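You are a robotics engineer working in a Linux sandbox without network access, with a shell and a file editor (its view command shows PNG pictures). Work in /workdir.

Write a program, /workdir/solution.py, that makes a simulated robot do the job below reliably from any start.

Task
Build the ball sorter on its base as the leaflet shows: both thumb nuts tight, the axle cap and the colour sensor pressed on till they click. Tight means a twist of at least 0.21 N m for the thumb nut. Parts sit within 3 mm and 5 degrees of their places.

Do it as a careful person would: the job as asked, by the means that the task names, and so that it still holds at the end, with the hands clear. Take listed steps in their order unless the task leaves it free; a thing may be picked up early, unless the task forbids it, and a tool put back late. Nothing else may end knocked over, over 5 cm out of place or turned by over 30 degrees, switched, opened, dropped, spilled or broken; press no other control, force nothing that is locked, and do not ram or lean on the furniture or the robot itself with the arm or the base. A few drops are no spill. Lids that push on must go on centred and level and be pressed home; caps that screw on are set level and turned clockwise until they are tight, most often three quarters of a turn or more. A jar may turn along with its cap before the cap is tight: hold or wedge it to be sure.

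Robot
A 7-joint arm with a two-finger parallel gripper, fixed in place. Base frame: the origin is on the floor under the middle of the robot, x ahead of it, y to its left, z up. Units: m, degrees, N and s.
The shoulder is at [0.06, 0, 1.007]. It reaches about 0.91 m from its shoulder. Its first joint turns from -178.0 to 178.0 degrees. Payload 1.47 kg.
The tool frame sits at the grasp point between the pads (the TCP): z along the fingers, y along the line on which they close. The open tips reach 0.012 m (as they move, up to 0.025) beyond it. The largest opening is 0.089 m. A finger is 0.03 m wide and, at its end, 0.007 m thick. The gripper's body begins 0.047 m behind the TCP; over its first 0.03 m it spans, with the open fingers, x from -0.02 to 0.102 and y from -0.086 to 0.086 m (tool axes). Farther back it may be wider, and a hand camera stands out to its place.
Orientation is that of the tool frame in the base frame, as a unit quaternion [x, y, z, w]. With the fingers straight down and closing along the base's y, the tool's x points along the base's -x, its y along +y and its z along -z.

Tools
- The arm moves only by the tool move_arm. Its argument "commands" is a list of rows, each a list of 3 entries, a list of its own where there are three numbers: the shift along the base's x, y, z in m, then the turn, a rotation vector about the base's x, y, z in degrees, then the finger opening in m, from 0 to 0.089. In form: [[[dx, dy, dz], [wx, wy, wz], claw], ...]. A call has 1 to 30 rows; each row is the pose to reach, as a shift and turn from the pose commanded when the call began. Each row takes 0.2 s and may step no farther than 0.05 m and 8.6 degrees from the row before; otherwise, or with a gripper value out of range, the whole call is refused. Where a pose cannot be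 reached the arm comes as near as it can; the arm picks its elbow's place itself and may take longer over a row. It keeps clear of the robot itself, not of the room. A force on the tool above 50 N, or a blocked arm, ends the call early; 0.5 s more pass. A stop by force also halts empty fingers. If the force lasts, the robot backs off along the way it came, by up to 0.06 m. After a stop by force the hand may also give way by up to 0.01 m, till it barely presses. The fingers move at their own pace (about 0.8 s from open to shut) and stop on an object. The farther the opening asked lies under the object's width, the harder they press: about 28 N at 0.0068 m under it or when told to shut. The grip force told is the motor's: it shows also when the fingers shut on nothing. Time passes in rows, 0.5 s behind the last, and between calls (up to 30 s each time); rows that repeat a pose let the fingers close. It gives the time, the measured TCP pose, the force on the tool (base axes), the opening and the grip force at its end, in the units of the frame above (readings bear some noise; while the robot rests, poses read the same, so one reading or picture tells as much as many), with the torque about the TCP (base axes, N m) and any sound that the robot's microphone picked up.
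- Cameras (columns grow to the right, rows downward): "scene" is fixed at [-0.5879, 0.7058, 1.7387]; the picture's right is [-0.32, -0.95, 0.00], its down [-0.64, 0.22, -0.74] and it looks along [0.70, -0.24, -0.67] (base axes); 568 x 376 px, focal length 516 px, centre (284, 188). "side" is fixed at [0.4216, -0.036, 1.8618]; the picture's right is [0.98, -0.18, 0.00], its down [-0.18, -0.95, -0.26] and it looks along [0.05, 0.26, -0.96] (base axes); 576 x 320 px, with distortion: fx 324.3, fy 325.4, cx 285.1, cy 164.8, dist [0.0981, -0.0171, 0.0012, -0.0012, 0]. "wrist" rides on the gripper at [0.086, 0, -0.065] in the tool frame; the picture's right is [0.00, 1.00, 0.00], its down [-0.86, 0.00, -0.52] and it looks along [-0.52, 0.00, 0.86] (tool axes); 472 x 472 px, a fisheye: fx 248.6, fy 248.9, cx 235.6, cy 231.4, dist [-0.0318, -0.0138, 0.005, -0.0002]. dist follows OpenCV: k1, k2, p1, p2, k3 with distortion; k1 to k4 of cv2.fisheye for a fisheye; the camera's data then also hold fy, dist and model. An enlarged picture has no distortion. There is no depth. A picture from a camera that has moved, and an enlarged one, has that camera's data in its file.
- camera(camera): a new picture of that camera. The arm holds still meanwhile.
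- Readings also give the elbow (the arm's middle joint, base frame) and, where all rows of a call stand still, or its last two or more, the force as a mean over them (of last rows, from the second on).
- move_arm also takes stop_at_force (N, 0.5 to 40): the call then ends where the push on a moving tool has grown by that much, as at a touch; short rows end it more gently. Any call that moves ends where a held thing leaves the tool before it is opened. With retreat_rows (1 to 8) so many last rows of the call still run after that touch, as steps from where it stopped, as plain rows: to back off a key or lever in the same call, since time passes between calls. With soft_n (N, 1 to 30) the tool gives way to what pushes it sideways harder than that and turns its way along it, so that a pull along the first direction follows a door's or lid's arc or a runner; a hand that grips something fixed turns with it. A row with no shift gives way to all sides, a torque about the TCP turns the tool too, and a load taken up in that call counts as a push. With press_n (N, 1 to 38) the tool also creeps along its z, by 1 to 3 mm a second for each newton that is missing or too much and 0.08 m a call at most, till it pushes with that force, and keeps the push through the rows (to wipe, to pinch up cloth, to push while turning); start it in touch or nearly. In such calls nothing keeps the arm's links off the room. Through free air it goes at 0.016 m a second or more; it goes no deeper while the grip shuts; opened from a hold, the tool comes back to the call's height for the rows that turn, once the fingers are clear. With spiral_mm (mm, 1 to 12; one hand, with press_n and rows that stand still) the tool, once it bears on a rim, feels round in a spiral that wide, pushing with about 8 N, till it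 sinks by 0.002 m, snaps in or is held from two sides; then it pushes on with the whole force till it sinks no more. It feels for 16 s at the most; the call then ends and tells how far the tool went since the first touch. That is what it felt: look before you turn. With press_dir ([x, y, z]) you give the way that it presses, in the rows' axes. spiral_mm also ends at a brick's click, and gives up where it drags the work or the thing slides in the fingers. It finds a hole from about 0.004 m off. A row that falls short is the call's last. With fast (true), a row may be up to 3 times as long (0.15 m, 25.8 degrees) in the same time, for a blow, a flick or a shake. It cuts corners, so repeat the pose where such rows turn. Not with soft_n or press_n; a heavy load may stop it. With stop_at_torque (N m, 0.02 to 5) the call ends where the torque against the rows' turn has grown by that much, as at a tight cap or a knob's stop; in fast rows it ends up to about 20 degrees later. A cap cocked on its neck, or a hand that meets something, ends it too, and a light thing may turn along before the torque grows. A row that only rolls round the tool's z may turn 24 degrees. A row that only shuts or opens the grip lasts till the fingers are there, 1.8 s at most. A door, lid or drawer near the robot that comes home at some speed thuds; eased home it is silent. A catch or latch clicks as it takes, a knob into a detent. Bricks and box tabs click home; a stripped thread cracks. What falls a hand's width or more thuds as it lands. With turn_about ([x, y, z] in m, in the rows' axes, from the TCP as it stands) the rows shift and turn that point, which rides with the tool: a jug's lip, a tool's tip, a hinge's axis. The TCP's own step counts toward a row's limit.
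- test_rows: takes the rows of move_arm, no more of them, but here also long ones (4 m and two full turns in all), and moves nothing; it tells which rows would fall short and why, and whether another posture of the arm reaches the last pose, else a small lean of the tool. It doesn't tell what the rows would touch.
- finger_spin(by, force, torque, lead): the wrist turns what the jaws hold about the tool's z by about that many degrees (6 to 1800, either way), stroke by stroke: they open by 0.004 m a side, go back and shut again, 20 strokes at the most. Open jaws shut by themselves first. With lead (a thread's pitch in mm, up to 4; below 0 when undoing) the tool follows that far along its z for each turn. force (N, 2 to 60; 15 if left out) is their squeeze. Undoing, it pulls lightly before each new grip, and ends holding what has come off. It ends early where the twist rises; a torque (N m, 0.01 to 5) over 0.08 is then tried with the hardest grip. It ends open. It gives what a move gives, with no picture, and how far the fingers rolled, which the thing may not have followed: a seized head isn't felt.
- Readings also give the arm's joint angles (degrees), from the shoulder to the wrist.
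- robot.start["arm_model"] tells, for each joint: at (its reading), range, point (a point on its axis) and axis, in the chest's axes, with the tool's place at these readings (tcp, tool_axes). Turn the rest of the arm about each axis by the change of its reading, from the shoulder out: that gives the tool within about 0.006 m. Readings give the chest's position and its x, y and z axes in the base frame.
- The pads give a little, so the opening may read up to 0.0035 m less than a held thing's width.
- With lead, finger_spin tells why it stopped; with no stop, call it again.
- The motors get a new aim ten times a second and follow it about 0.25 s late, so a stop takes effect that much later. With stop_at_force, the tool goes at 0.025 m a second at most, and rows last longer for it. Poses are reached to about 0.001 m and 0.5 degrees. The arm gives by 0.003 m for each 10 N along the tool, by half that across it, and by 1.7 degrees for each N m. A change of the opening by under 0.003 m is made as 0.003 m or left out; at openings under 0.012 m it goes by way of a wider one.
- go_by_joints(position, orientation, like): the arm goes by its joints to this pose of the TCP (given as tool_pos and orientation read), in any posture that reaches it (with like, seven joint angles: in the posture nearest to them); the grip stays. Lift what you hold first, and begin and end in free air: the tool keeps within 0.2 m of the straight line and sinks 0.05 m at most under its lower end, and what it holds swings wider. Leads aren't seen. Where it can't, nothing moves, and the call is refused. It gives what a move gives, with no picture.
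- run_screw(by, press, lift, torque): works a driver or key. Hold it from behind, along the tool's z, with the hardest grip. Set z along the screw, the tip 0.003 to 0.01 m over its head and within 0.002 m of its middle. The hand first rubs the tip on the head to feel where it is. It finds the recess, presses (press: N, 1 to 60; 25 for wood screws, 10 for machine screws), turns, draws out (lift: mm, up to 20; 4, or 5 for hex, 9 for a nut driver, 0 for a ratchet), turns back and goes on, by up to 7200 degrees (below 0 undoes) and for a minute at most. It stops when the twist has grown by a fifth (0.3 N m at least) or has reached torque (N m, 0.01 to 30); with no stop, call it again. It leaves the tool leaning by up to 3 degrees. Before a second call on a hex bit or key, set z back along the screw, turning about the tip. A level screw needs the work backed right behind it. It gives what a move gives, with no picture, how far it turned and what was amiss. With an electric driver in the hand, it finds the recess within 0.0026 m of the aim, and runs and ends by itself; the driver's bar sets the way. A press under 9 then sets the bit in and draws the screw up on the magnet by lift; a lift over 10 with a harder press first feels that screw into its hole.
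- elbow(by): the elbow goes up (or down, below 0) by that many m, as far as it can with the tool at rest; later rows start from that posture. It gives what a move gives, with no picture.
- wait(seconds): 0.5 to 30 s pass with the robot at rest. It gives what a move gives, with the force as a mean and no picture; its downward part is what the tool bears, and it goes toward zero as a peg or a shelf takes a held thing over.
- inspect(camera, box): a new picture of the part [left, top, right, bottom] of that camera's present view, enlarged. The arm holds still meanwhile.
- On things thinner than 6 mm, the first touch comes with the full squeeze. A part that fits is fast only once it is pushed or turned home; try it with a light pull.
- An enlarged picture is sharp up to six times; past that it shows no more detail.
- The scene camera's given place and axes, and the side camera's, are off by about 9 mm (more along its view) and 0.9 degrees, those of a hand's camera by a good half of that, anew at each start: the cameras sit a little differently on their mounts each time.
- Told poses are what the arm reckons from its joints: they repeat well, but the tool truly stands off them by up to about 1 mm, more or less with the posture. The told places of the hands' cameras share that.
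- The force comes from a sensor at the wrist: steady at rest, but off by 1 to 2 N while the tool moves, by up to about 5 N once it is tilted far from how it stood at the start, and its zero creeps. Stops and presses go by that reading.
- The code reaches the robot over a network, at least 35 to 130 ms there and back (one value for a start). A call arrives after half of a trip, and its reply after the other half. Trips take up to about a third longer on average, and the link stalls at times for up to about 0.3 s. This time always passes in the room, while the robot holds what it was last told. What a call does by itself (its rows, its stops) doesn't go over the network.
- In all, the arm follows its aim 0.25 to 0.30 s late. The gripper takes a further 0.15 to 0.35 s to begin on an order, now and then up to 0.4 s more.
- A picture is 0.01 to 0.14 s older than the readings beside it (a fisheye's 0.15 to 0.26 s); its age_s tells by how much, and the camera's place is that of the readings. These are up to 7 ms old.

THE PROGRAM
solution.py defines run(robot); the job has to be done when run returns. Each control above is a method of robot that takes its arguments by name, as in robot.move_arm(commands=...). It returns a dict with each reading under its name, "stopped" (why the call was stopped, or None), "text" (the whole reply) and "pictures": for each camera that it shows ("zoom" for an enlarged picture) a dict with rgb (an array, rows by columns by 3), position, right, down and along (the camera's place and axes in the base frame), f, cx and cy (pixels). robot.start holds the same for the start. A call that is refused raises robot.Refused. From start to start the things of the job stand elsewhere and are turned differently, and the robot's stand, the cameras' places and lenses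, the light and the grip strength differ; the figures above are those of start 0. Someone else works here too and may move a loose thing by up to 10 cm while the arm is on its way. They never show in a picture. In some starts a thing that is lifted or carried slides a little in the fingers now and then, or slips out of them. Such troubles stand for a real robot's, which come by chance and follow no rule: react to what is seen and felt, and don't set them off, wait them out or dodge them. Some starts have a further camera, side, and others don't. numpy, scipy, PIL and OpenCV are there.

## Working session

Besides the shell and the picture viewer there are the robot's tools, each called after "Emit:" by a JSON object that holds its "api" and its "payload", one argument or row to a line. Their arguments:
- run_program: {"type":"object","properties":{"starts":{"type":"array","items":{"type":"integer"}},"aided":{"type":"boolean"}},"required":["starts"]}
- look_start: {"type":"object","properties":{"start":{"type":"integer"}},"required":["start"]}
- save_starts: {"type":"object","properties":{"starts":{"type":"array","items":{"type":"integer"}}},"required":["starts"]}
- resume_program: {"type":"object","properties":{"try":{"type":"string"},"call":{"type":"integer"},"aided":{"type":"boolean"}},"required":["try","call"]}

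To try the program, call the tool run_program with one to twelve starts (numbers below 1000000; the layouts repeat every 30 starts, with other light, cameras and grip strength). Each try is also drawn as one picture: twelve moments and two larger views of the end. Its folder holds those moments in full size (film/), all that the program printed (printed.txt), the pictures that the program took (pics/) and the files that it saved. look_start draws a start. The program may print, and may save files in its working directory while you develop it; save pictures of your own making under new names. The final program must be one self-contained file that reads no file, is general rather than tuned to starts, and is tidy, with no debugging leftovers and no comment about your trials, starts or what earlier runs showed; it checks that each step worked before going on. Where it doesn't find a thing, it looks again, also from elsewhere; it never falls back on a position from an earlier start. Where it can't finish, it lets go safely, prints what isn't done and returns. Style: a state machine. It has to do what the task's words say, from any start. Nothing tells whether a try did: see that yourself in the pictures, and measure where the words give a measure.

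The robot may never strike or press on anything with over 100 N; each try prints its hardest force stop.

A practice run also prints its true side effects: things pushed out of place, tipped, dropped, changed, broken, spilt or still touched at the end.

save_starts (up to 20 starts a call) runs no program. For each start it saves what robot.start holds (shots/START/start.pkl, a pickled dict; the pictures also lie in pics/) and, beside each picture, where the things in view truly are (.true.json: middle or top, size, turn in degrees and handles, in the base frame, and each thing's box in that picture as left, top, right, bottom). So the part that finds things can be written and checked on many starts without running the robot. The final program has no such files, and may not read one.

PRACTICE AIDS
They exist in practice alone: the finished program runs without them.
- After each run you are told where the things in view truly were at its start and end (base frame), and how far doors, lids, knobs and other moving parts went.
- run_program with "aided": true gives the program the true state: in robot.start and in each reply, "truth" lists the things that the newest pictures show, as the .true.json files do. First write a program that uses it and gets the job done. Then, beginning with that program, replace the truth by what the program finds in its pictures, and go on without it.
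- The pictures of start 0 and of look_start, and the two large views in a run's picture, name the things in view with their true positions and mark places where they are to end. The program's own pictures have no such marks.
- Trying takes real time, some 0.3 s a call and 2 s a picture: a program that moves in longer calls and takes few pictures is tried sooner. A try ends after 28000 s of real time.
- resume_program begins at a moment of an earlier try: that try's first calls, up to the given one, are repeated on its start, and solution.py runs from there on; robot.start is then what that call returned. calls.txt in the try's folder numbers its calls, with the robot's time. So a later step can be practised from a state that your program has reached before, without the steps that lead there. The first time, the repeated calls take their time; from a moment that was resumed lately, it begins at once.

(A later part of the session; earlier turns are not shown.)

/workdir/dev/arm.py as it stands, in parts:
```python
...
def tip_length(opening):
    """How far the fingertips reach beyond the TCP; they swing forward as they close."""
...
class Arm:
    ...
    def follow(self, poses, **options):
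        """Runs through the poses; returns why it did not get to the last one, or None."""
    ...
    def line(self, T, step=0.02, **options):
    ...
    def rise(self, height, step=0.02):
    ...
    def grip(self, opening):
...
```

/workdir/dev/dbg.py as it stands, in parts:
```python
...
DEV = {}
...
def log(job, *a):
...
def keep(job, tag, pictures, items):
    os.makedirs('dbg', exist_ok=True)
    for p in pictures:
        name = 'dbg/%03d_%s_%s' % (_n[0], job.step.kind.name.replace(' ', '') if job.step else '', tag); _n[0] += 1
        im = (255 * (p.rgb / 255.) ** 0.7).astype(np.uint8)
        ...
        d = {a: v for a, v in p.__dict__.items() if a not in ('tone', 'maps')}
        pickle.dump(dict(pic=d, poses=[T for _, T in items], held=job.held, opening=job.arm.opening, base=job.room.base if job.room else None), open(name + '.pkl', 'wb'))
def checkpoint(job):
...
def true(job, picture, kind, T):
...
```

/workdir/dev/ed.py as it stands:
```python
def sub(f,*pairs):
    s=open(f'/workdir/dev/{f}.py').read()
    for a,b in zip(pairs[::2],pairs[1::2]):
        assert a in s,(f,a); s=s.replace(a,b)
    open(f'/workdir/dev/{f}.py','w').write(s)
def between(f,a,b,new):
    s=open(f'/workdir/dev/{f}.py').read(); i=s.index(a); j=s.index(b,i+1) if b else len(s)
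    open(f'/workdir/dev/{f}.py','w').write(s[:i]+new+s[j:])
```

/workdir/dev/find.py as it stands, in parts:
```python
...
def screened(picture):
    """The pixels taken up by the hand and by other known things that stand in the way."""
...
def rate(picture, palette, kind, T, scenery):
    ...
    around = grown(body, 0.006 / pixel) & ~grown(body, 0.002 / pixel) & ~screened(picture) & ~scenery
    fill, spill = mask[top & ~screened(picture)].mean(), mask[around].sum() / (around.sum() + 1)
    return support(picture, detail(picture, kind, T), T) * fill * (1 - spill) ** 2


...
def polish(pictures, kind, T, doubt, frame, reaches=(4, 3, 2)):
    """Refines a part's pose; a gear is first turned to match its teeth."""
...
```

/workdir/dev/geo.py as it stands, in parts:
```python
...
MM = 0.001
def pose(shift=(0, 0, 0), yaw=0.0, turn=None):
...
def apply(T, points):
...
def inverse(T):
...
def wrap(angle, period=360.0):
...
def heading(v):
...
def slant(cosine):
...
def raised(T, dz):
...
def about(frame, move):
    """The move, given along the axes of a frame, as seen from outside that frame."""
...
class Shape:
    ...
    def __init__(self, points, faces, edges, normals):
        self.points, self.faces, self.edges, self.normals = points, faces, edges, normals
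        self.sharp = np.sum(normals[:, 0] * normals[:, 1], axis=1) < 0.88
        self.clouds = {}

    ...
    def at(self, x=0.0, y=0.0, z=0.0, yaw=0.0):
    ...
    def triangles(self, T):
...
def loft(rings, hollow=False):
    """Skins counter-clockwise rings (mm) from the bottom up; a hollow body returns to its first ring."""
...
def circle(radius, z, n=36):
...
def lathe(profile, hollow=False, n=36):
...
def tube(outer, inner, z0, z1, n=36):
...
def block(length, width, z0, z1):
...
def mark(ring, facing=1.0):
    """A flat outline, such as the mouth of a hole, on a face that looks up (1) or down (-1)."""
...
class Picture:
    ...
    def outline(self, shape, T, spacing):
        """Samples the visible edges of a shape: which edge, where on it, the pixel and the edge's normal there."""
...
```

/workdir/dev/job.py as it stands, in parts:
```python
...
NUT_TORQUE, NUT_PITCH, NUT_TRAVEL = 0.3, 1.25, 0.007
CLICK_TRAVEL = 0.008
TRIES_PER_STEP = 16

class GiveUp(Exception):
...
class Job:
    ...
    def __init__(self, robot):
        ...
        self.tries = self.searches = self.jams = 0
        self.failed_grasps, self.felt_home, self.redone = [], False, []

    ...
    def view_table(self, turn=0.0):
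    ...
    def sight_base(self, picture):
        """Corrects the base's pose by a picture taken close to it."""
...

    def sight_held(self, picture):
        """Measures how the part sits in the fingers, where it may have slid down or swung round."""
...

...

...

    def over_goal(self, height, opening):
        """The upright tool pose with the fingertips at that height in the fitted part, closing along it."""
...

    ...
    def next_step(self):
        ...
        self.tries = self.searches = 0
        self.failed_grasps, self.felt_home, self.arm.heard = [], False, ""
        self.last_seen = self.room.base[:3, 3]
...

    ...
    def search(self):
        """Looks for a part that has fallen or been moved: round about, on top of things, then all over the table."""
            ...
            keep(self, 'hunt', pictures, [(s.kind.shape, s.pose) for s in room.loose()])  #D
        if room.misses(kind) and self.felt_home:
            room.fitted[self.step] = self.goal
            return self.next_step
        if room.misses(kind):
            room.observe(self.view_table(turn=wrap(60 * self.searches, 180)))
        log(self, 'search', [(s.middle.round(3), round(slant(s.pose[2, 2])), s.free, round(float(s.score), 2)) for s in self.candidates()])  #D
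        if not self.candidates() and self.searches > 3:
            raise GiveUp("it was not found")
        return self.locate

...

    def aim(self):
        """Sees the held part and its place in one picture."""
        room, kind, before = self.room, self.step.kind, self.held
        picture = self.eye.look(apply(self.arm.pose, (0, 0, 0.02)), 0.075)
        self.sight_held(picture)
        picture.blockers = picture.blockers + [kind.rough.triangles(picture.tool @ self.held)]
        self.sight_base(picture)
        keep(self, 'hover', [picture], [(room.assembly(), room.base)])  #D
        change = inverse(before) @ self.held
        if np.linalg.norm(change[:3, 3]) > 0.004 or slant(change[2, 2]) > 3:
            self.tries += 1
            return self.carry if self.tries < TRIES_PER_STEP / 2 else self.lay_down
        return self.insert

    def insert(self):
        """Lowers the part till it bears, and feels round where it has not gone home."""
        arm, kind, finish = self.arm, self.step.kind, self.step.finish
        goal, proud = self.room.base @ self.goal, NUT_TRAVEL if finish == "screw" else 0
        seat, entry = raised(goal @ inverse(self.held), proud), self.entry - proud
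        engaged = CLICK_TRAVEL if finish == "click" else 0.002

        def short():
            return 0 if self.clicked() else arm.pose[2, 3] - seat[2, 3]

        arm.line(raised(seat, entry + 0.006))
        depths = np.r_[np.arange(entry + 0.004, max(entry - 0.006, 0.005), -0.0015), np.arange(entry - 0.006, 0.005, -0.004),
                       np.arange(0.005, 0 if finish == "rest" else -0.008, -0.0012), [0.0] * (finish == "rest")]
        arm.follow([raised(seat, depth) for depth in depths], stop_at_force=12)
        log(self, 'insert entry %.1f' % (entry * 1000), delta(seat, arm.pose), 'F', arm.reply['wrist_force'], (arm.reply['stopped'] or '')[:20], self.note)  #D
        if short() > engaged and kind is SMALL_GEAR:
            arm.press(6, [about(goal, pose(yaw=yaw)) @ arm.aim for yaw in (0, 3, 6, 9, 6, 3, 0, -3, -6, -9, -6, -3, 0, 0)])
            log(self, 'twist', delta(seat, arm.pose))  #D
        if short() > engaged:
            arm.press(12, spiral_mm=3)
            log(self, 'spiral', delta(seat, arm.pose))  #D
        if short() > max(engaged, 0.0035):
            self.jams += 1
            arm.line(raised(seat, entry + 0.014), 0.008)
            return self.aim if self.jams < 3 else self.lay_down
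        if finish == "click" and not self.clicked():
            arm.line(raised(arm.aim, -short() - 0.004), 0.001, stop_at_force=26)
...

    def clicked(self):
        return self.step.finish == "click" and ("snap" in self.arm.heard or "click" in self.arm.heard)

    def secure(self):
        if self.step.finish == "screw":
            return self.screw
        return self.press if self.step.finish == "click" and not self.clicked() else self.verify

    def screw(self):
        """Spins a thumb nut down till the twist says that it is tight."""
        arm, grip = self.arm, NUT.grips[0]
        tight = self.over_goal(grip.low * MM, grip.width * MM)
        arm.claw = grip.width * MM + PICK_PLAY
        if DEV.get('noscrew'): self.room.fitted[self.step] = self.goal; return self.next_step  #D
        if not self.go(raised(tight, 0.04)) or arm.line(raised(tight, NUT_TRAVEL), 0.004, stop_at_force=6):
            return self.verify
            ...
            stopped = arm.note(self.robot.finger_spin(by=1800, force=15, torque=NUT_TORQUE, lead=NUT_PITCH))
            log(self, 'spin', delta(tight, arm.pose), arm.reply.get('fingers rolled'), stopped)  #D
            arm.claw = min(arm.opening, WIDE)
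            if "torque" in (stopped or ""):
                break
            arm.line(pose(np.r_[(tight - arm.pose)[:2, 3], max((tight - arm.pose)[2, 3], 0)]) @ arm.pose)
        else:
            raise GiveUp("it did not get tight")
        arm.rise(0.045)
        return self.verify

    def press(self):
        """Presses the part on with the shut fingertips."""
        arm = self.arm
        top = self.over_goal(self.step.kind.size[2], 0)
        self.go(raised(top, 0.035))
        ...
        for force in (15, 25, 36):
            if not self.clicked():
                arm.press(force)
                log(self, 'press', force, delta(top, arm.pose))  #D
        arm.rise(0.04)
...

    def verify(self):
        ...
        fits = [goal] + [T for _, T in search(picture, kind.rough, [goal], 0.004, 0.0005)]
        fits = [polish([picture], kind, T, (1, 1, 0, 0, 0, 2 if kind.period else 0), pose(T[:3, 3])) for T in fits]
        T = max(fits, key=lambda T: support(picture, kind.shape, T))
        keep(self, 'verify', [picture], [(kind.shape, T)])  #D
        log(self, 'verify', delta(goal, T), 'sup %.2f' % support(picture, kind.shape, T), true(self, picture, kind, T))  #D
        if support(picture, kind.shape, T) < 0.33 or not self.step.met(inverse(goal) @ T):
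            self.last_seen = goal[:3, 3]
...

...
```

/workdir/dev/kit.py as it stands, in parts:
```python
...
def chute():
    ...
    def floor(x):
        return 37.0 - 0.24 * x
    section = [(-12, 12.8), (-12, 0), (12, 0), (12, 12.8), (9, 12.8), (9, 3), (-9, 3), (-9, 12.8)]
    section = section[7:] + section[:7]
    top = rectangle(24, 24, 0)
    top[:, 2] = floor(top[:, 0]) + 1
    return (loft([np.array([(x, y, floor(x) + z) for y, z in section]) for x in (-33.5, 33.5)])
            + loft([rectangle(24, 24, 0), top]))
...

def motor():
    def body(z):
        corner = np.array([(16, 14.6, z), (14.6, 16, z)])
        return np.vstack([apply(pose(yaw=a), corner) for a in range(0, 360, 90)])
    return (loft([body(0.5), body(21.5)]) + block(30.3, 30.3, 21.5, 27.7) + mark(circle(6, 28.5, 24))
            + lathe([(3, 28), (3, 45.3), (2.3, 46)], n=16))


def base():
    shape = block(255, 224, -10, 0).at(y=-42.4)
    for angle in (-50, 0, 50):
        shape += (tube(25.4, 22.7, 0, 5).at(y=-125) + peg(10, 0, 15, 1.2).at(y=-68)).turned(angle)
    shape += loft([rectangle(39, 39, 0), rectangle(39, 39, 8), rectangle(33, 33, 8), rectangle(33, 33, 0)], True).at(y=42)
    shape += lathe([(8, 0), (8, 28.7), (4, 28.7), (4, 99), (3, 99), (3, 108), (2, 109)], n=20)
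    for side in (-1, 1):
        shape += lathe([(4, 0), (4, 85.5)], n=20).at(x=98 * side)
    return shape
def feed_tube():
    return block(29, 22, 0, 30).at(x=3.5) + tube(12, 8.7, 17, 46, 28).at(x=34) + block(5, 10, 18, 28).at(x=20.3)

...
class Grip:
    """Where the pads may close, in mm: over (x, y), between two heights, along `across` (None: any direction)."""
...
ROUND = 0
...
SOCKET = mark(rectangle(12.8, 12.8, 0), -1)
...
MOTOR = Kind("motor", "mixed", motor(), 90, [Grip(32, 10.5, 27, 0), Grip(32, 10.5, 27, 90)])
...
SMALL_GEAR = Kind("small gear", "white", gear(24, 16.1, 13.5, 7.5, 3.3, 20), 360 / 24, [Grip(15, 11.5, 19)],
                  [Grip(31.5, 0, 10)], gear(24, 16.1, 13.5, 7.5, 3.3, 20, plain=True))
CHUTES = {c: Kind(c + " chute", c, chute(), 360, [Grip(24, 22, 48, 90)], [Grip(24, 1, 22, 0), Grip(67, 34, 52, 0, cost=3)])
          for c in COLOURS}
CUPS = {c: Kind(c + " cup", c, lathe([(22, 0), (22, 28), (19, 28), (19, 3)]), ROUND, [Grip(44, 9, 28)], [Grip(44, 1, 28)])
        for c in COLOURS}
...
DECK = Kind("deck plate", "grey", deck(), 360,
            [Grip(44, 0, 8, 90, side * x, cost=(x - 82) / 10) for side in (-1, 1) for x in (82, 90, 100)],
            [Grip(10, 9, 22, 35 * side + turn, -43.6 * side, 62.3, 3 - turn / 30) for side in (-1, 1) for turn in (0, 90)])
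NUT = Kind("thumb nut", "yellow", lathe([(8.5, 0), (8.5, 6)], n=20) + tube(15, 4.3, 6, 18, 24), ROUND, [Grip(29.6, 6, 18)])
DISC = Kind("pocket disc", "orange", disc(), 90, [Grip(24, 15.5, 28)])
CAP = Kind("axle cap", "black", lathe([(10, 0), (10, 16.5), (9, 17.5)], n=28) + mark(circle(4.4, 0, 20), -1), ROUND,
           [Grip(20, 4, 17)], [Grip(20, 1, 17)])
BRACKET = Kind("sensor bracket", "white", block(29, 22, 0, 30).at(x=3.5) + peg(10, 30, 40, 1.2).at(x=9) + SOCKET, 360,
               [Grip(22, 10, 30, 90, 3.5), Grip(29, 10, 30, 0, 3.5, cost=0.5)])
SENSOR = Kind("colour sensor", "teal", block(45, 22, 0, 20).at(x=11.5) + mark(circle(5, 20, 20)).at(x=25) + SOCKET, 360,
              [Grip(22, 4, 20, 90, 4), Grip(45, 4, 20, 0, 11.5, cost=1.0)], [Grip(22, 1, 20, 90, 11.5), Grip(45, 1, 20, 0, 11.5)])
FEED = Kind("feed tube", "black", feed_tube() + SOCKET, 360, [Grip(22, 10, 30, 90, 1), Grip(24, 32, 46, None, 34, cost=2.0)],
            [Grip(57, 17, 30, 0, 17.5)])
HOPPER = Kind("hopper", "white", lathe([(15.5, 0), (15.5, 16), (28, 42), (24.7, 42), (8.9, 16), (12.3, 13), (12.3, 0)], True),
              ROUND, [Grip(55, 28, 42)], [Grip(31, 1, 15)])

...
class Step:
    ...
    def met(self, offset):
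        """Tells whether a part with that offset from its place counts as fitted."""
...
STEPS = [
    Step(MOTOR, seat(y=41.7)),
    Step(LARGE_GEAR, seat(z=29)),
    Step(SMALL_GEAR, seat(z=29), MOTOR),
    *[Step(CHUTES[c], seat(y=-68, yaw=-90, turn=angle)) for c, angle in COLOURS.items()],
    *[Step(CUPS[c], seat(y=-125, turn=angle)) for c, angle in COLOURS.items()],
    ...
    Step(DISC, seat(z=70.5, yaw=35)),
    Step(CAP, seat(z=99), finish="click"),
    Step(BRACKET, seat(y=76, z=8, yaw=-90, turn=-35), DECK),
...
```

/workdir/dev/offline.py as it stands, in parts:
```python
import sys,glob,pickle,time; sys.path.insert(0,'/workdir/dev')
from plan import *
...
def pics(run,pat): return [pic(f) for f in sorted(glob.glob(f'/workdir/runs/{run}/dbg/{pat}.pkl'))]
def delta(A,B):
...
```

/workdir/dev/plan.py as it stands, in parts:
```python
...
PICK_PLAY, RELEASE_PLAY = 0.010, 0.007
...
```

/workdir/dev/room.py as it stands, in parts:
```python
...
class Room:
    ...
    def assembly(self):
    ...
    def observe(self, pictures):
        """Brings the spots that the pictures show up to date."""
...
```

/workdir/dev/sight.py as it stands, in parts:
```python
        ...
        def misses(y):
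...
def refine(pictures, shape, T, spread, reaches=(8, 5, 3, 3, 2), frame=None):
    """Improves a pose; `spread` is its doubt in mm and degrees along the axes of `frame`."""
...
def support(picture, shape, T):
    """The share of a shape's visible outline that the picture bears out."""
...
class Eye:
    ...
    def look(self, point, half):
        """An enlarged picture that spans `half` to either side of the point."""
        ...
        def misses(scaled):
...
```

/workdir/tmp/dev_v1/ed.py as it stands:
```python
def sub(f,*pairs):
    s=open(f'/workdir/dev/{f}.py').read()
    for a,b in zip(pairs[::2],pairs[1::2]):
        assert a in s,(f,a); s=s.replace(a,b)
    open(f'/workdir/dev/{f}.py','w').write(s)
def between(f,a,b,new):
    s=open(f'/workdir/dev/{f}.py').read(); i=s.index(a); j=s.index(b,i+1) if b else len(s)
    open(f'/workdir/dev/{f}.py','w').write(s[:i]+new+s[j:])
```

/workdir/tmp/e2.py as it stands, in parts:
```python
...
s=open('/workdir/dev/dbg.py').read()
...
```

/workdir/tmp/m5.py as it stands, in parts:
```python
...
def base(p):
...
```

View /workdir/tmp/a.png

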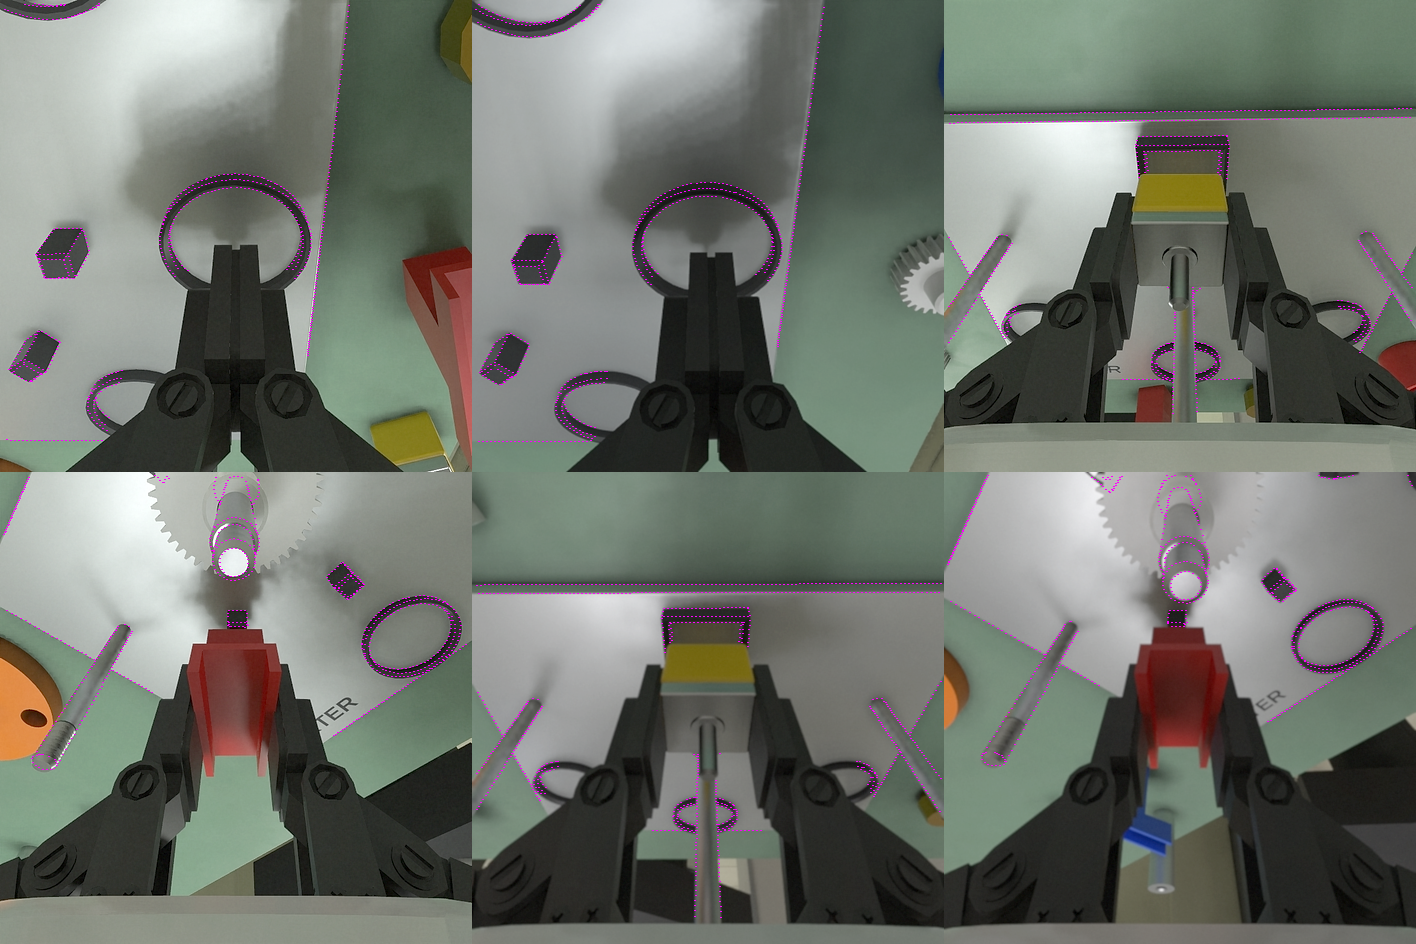

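```bash
cd /workdir && cat > tmp/e3.py <<'EOF'
import sys; sys.path.insert(0,'/workdir/dev')
from ed import *
sub('geo','axis=1) < 0.88','axis=1) < 0.8')
sub('kit','return 37.0 - 0.24 * x','return 36.9 - 0.24 * x',
 'section = [(-12, 12.8), (-12, 0), (12, 0), (12, 12.8), (9, 12.8), (9, 3), (-9, 3), (-9, 12.8)]\n    section = section[7:] + section[:7]','section = [(-9, 13), (-12, 13), (-12, 0), (12, 0), (12, 13), (9, 13), (9, 3), (-9, 3)]',
 'for x in (-33.5, 33.5)','for x in (-33.7, 33.3)',
 'block(255, 224, -10, 0).at(y=-42.4)','block(255, 224.2, -9.5, 0).at(y=-42.5)',
 'tube(25.4, 22.7, 0, 5)','tube(25.5, 22.7, 0, 3.8)',
 'True).at(y=42)','True).at(y=42.5)','(8, 28.7), (4, 28.7)','(8, 29), (4, 29)','(4, 85.5)','(4, 85)',
 'block(5, 10, 18, 28)','block(5, 10, 18, 30)',
 'lathe([(22, 0), (22, 28), (19, 28), (19, 3)]), ROUND, [Grip(44, 9, 28)], [Grip(44, 1, 28)])','lathe([(21.2, 0), (22, 0.8), (22, 28), (19, 28), (19, 4)]), ROUND,\n                [Grip(44, 9, 28)], [Grip(44, 1, 28)])',
 'lathe([(8.5, 0), (8.5, 6)], n=20) + tube(15, 4.3, 6, 18, 24)','tube(9.3, 4.3, 0, 6, 20) + tube(14.95, 4.3, 6, 18, 24)',
 'lathe([(10, 0), (10, 16.5), (9, 17.5)], n=28) + mark(circle(4.4, 0, 20), -1), ROUND,\n           [','lathe([(10, 0), (10, 15.8), (9.5, 16.7), (8.6, 17.2)]) + mark(circle(4.4, 0, 20), -1),\n           ROUND, [',
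 'mark(circle(5, 20, 20)).at(x=25) + SOCKET, 360,','lathe([(5, 20), (5, 20.8)], n=20).at(x=25) + SOCKET, 360,',
 'lathe([(15.5, 0), (15.5, 16), (28, 42), (24.7, 42), (8.9, 16), (12.3, 13), (12.3, 0)], True),\n              ROUND, [','lathe([(15.5, 0), (15.5, 16), (12.2, 16), (28, 42), (24.7, 42), (8.9, 16), (8.9, 12), (12.3, 12),\n                                        (12.3, 0)], True), ROUND, [',
 'seat(y=41.7)','seat(y=42.5)','seat(z=99), finish','seat(z=99.5), finish')
between('kit','def motor():','def base():','''def motor():
    def body(z, inset):
        corner = np.array([(16 - inset, 14.8 - inset, z), (15.55 - inset, 15.55 - inset, z), (14.8 - inset, 16 - inset, z)])
        return np.vstack([apply(pose(yaw=a), corner) for a in range(0, 360, 90)])
    return (loft([body(0, 1.2), body(0.45, 0.45), body(1.2, 0), body(21.8, 0), body(22.7, 0.5)]) + block(31, 31, 22.7, 28)
            + lathe([(5.9, 28), (5.9, 28.9)], n=20) + lathe([(3, 29), (3, 45.3), (2.3, 46)], n=16))


''')
sub('find','''    fill, spill = mask[top & ~screened(picture)].mean(), mask[around].sum() / (around.sum() + 1)
''','''    light = picture.tone.mean(2)
    alike = mask[around] & (np.abs(light[around] - np.median(light[top])) < 0.45)
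    fill, spill = mask[top & ~screened(picture)].mean(), alike.sum() / (around.sum() + 1)
''')
between('job','    def sight_held(self, picture):','    def over_goal','''    def sight_held(self):
        """Measures how the part sits in the fingers; tells whether the camera has a fair view of it."""
        room, kind = self.room, self.part.kind
        middle = apply(self.arm.pose, (0, 0, 0.02) if kind is DECK else apply(self.held, kind.middle))
        picture = self.eye.look(middle, np.clip(0.7 * kind.size.max(), 0.025, 0.075))
        expected, pads = picture.tool @ self.held, picture.tool @ pose((0, 0, tip_length(self.arm.opening) - 0.008))
        whole = len(picture.outline(kind.rough, expected, 4)[0])
        picture.blockers = picture.blockers + [room.assembly().triangles(room.base)]

        def fit(guesses, span, doubt):
            fits = [polish([picture], kind, T, doubt, pads, (10, 6, 4, 3, 2))
                    for _, T in search(picture, kind.rough, guesses, span, 0.0004, pads[:3, 2])[:3]]
            return max(((support(picture, kind.shape, T), T) for T in fits), key=lambda fit: fit[0], default=(0, expected))

        score, T = fit([expected], 0.003, (1, 0.5, 0.15, 0.2, 0.4, 1))
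        log(self, 'held', delta(pads, T @ inverse(expected) @ pads), 'sup %.2f' % score, true(self, picture, kind, T))  #D
        slides = [about(pads, pose((0, 0, dz), turn=(0, swing, 0))) @ expected
                  for dz in (0, 0.002, 0.004, 0.007) for swing in (0, -3, 3, -6, 6, -10, 10, -15, 15, -21, 21)]
        better, slid = fit(slides, 0.005, (1, 0.5, 1, 0.2, 3, 1))
        log(self, 'slid' + '?!'[better > score + 0.08], delta(pads, slid @ inverse(expected) @ pads), 'sup %.2f' % better, true(self, picture, kind, slid))  #D
        if better > score + 0.08:
            score, T = better, slid
        keep(self, 'held', [picture], [(kind.shape, T)])  #D
        if len(picture.outline(kind.rough, expected, 4)[0]) < 0.6 * whole:
            return False
        if score > 0.2:
            self.held = inverse(picture.tool) @ T
        return True

''')
between('job','    def aim(self):','    def clicked(self):','''    def aim(self):
        """Sees the held part and its place from one spot."""
        arm, room, kind, before = self.arm, self.room, self.step.kind, self.held
        for _ in range(3):
            if self.sight_held():
                break
            arm.rise(0.025)
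        picture = self.eye.look(apply(arm.pose, (0, 0, 0.02)), max(0.08, 0.5 * kind.size.max()))
        picture.blockers = picture.blockers + [kind.rough.triangles(picture.tool @ self.held)]
        self.sight_base(picture)
        keep(self, 'hover', [picture], [(room.assembly(), room.base)])  #D
        change = inverse(before) @ self.held
        if np.linalg.norm(change[:3, 3]) > 0.004 or slant(change[2, 2]) > 3:
            self.tries += 1
            return self.carry if self.tries < TRIES_PER_STEP / 2 else self.lay_down
        return self.insert

    def seat(self):
        """The tool's pose when the part is as far down as it can be pushed."""
        return raised(self.room.base @ self.goal @ inverse(self.held), NUT_TRAVEL if self.step.finish == "screw" else 0)

    def seated(self, allowance=0.0):
        short = self.arm.pose[2, 3] - self.seat()[2, 3]
        return self.clicked() or short < allowance + (0.0028 if self.step.finish == "click" else 0.0015)

    def lower(self, seat, start):
        """Goes down from a height over the seat till the part bears, slowly where it enters and where it lands."""
        entered, light = max(start - 0.01, 0.005), self.step.finish == "rest"
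        heights = np.r_[np.arange(start, entered, -0.0015), np.arange(entered, 0.005, -0.004),
                        np.arange(min(start, 0.005), 0 if light else -0.008, -0.0012), [0.0] * light]
        self.arm.follow([raised(seat, height) for height in heights], stop_at_force=12)

    def insert(self):
        """Lowers the part; where it bears too soon, tries again a little to each side."""
        arm, goal, seat = self.arm, self.room.base @ self.goal, self.seat()
        entry = self.entry - (NUT_TRAVEL if self.step.finish == "screw" else 0)
        arm.line(raised(seat, entry + 0.006))
        self.lower(seat, entry + 0.004)
        log(self, 'insert entry %.1f' % (entry * 1000), delta(seat, arm.pose), 'F', arm.reply['wrist_force'], (arm.reply['stopped'] or '')[:20], self.note)  #D
        if not self.seated() and self.step.kind is SMALL_GEAR:
            arm.press(6, [about(goal, pose(yaw=yaw)) @ arm.aim for yaw in (0, 3, 6, 9, 6, 3, 0, -3, -6, -9, -6, -3, 0, 0)])
            log(self, 'twist', delta(seat, arm.pose))  #D
        for x, y in PROBES:
            if self.seated():
                break
            beside = pose(apply(pose(yaw=heading(seat[:, 1]) + 90), (x * MM, y * MM, 0))) @ seat
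            height = arm.pose[2, 3] - seat[2, 3] + 0.003
            arm.follow([raised(arm.aim, 0.003), raised(beside, height), raised(beside, height)])
            self.lower(beside, height)
            log(self, 'probe', x, y, delta(seat, arm.pose))  #D
        return self.release if self.seated() else self.feel

    def feel(self):
        """Feels round in a spiral and looks whether that took the part home; else lifts it off for a new aim."""
        arm = self.arm
        arm.press(12, spiral_mm=3)
        log(self, 'spiral', delta(self.seat(), arm.pose))  #D
        self.sight_held()
        offset = inverse(self.seat() @ self.held) @ arm.pose @ self.held
        if self.seated(0.001) and slant(offset[2, 2]) < 5:
            return self.release
        self.jams += 1
        arm.rise(self.entry + 0.014 - offset[2, 3], 0.008)
        return self.carry if self.jams < 3 else self.lay_down

    def release(self):
        self.felt_home = True
        if self.step.kind is FEED and DEV.get('snug'): self.arm.line(about(self.room.base @ self.goal, pose((DEV['snug'] * MM, 0, 0))) @ self.arm.aim)  #D
        self.arm.grip(self.grasp.width + RELEASE_PLAY)
        self.arm.rise(self.step.kind.size[2] + 0.03)
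        return self.secure

''')
sub('job','CLICK_TRAVEL = 0.008\n','PROBES = ((-1, 0), (1, 0), (0, 1), (0, -1), (-2, 0), (2, 0))\n',
'''        if room.misses(kind) and self.felt_home:
            room.fitted[self.step] = self.goal
            return self.next_step
        if room.misses(kind):
            room.observe(self.view_table(turn=wrap(60 * self.searches, 180)))
''','''        if room.misses(kind):
            room.observe(self.view_table(turn=wrap(60 * self.searches, 180)))
        if room.misses(kind) and self.felt_home and self.secured():
            room.fitted[self.step] = self.goal
            return self.next_step
''',
'''    def secure(self):
        if self.step.finish == "screw":
            return self.screw
        return self.press if self.step.finish == "click" and not self.clicked() else self.verify
''','''    def secured(self):
        return {"screw": self.tight, "click": self.clicked()}.get(self.step.finish, True)

    def secure(self):
        return self.verify if self.secured() else self.screw if self.step.finish == "screw" else self.press
''',
'''            if "torque" in (stopped or ""):
                break
''','''            self.tight = "torque" in (stopped or "")
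            if self.tight:
                break
''',
'''        else:
            raise GiveUp("it did not get tight")
''','',
'''        if not self.clicked():
            print("No click was heard from the", self.step.kind.name)
''','',
'self.failed_grasps, self.felt_home, self.arm.heard = [], False, ""','self.failed_grasps, self.felt_home, self.tight, self.arm.heard = [], False, False, ""',
'self.failed_grasps, self.felt_home, self.redone = [], False, []','self.failed_grasps, self.redone = [], []\n        self.felt_home = self.tight = False',
'''        fits = [polish([picture], kind, T, (1, 1, 0, 0, 0, 2 if kind.period else 0), pose(T[:3, 3])) for T in fits]
''','''        lean = 2 if self.step.finish == "rest" else 0
        fits = [polish([picture], kind, T, (1, 1, 0, lean, lean, 2 if kind.period else 0), pose(T[:3, 3])) for T in fits]
''',
'''or not self.step.met(inverse(goal) @ T):''','''or not self.step.met(inverse(goal) @ T) or not self.secured():''',
'''        arm, grip = self.arm, NUT.grips[0]
        tight = self''','''        arm, grip = self.arm, NUT.grips[0]
        home = self''',
'raised(tight, 0.04)) or arm.line(raised(tight, NUT_TRAVEL)','raised(home, 0.04)) or arm.line(raised(home, NUT_TRAVEL)',
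"delta(tight, arm.pose)","delta(home, arm.pose)",
'(tight - arm.pose)[:2, 3], max((tight - arm.pose)[2, 3], 0)','(home - arm.pose)[:2, 3], max((home - arm.pose)[2, 3], 0)',
'top = self.over_goal(self.step.kind.size[2], 0)','top = self.over_goal(self.step.kind.grips[0].high * MM, 0)',
)
sub('dbg',"base=job.room.base if job.room else None)","base=job.room.base if job.room else None, time=job.arm.reply['time'])")
EOF
python3 tmp/e3.py && python3 dev/build.py "{'noscrew':0}" && python3 - <<'EOF'
import sys; sys.path.insert(0,'/workdir/dev')
from offline import *
for k in dict.fromkeys(s.kind for s in STEPS): print(k.name,len(k.shape.faces),(k.size*1000).round(1),[round(slant(r[2,2])) for r in k.rests])
for n,k in (('motor',MOTOR),('axlecap',CAP),('coloursensor',SENSOR),('thumbnut',NUT),('redchute',CHUTES['red']),('redcup',CUPS['red']),('hopper',HOPPER)):
    S=[]
    for p in pics('021_start26','*'+n+'_study'):
        T=refine([p],k.shape,search(p,k.shape,[p.info['poses'][0]],0.005,0.0003)[0][1],(1,1,1,0,0,2),(12,8,5,3)); S.append(support(p,k.shape,T))
    print(n,np.round(S,2))
EOF
```

```text
motor 296 [32. 32. 46.] [0, 90, 180]
large gear 1648 [57. 57. 42.] [0, 90, 122, 180]
small gear 1008 [32.2 32.2 20. ] [0, 90, 129, 180]
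red chute 40 [67. 24. 58.] [0, 54, 64, 90, 90, 167]
green chute 40 [67. 24. 58.] [0, 54, 64, 90, 90, 167]
blue chute 40 [67. 24. 58.] [0, 54, 64, 90, 90, 167]
red cup 356 [44. 44. 28.] [0, 90, 180]
green cup 356 [44. 44. 28.] [0, 90, 180]
blue cup 356 [44. 44. 28.] [0, 90, 180]
pillar 280 [24. 24. 62.] [0, 90, 180]
deck plate 84 [232. 144.  23.] [0, 173]
thumb nut 352 [29.9 29.9 18. ] [0, 46, 90, 180]
pocket disc 720 [108. 108.  28.] [0, 180]
axle cap 284 [20.  20.  17.2] [0, 90, 180]
sensor bracket 32 [29. 22. 40.] [0, 90, 90, 90, 90, 148]
colour sensor 88 [45.  22.  20.8] [0, 90, 90, 90, 90, 179]
feed tube 248 [57. 24. 46.] [0, 31, 90, 90, 90, 143, 143, 154]
hopper 648 [56. 56. 42.] [0, 73, 180]
motor [0.74 0.71 0.71 0.65 0.71 0.62]
axlecap [0.74 0.82 0.74 0.8  0.84 0.84]
coloursensor [0.81 0.74 0.62 0.68 0.8  0.78]
thumbnut [0.48 0.58 0.63 0.58 0.64 0.58]
redchute [0.78 0.73 0.79 0.8  0.77 0.79]
redcup [0.86 0.88 0.87 0.89 0.85 0.89]
hopper [0.86 0.69 0.67 0.69 0.72 0.72]
```

```bash
cd /workdir && wc -l dev/*.py solution.py && cat dev/build.py
```

```text
   194 dev/arm.py
    23 dev/build.py
    75 dev/dbg.py
     8 dev/ed.py
   140 dev/find.py
   254 dev/geo.py
   517 dev/job.py
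   178 dev/kit.py
    18 dev/load.py
    45 dev/measure.py
    13 dev/mont.py
    22 dev/offline.py
   130 dev/plan.py
   205 dev/room.py
     7 dev/show.py
   181 dev/sight.py
    14 dev/x1.py
    28 dev/x2.py
     9 dev/x3.py
    22 dev/x4.py
    27 dev/x5.py
    22 dev/x6.py
    22 dev/x7.py
    68 dev/xlib.py
  1874 solution.py
  4096 total
"""build.py [final] [resume RUN STEP]"""
import sys,re,base64,zlib,pickle
final='final' in sys.argv
mods=['geo','kit','arm','sight','find','room','plan','job']+([] if final else ['dbg'])
out=[]; imports=set()
for m in mods:
    s=open(f'/workdir/dev/{m}.py').read()
    if final: s=''.join(l for l in s.splitlines(True) if not l.rstrip().endswith('#D'))
    s=re.sub(r'^from (geo|kit|arm|sight|room|job|plan|find) import \*\n','',s,flags=re.M)
    if m!='dbg':
        imports|=set(re.findall(r'^(?:from \S+ )?import [^#\n]*$',s,flags=re.M)); s=re.sub(r'^(?:from \S+ )?import [^#\n]*\n','',s,flags=re.M)
    out.append(s.strip('\n'))
if {'from functools import cache','from functools import partial'}<=imports: imports-={'from functools import cache','from functools import partial'}; imports.add('from functools import cache, partial')
std=sorted(i for i in imports if re.match(r'from (dataclasses|functools|itertools)',i)); third=sorted(imports-set(std),key=lambda i:(i.startswith('from'),i))
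text=open('/workdir/dev/head.txt').read()+'\n'.join(std)+'\n\n'+'\n'.join(third)+'\n\n'+'\n\n\n'.join(out)+'\n'
dev=[a for a in sys.argv if a.startswith('{')]
if dev: text=text.replace('DEV = {}','DEV = '+dev[0])
if 'resume' in sys.argv:
    run,step=sys.argv[sys.argv.index('resume')+1:][:2]; raw=open(f'/workdir/runs/{run}/state{int(step):02d}.pkl','rb').read()
    text=text.replace('RESUME = None','RESUME = %r'%base64.b64encode(zlib.compress(raw)).decode())
    t=pickle.loads(raw)['time']; print('time',t); L=open(f'/workdir/runs/{run}/calls.txt').read().split('\n')
    print([l[:60] for l in L if any(abs(float(x)-t)<0.35 for x in re.findall(r'(\d+\.\d+) s',l)[:1])])
open('/workdir/solution.py','w').write(text)
```

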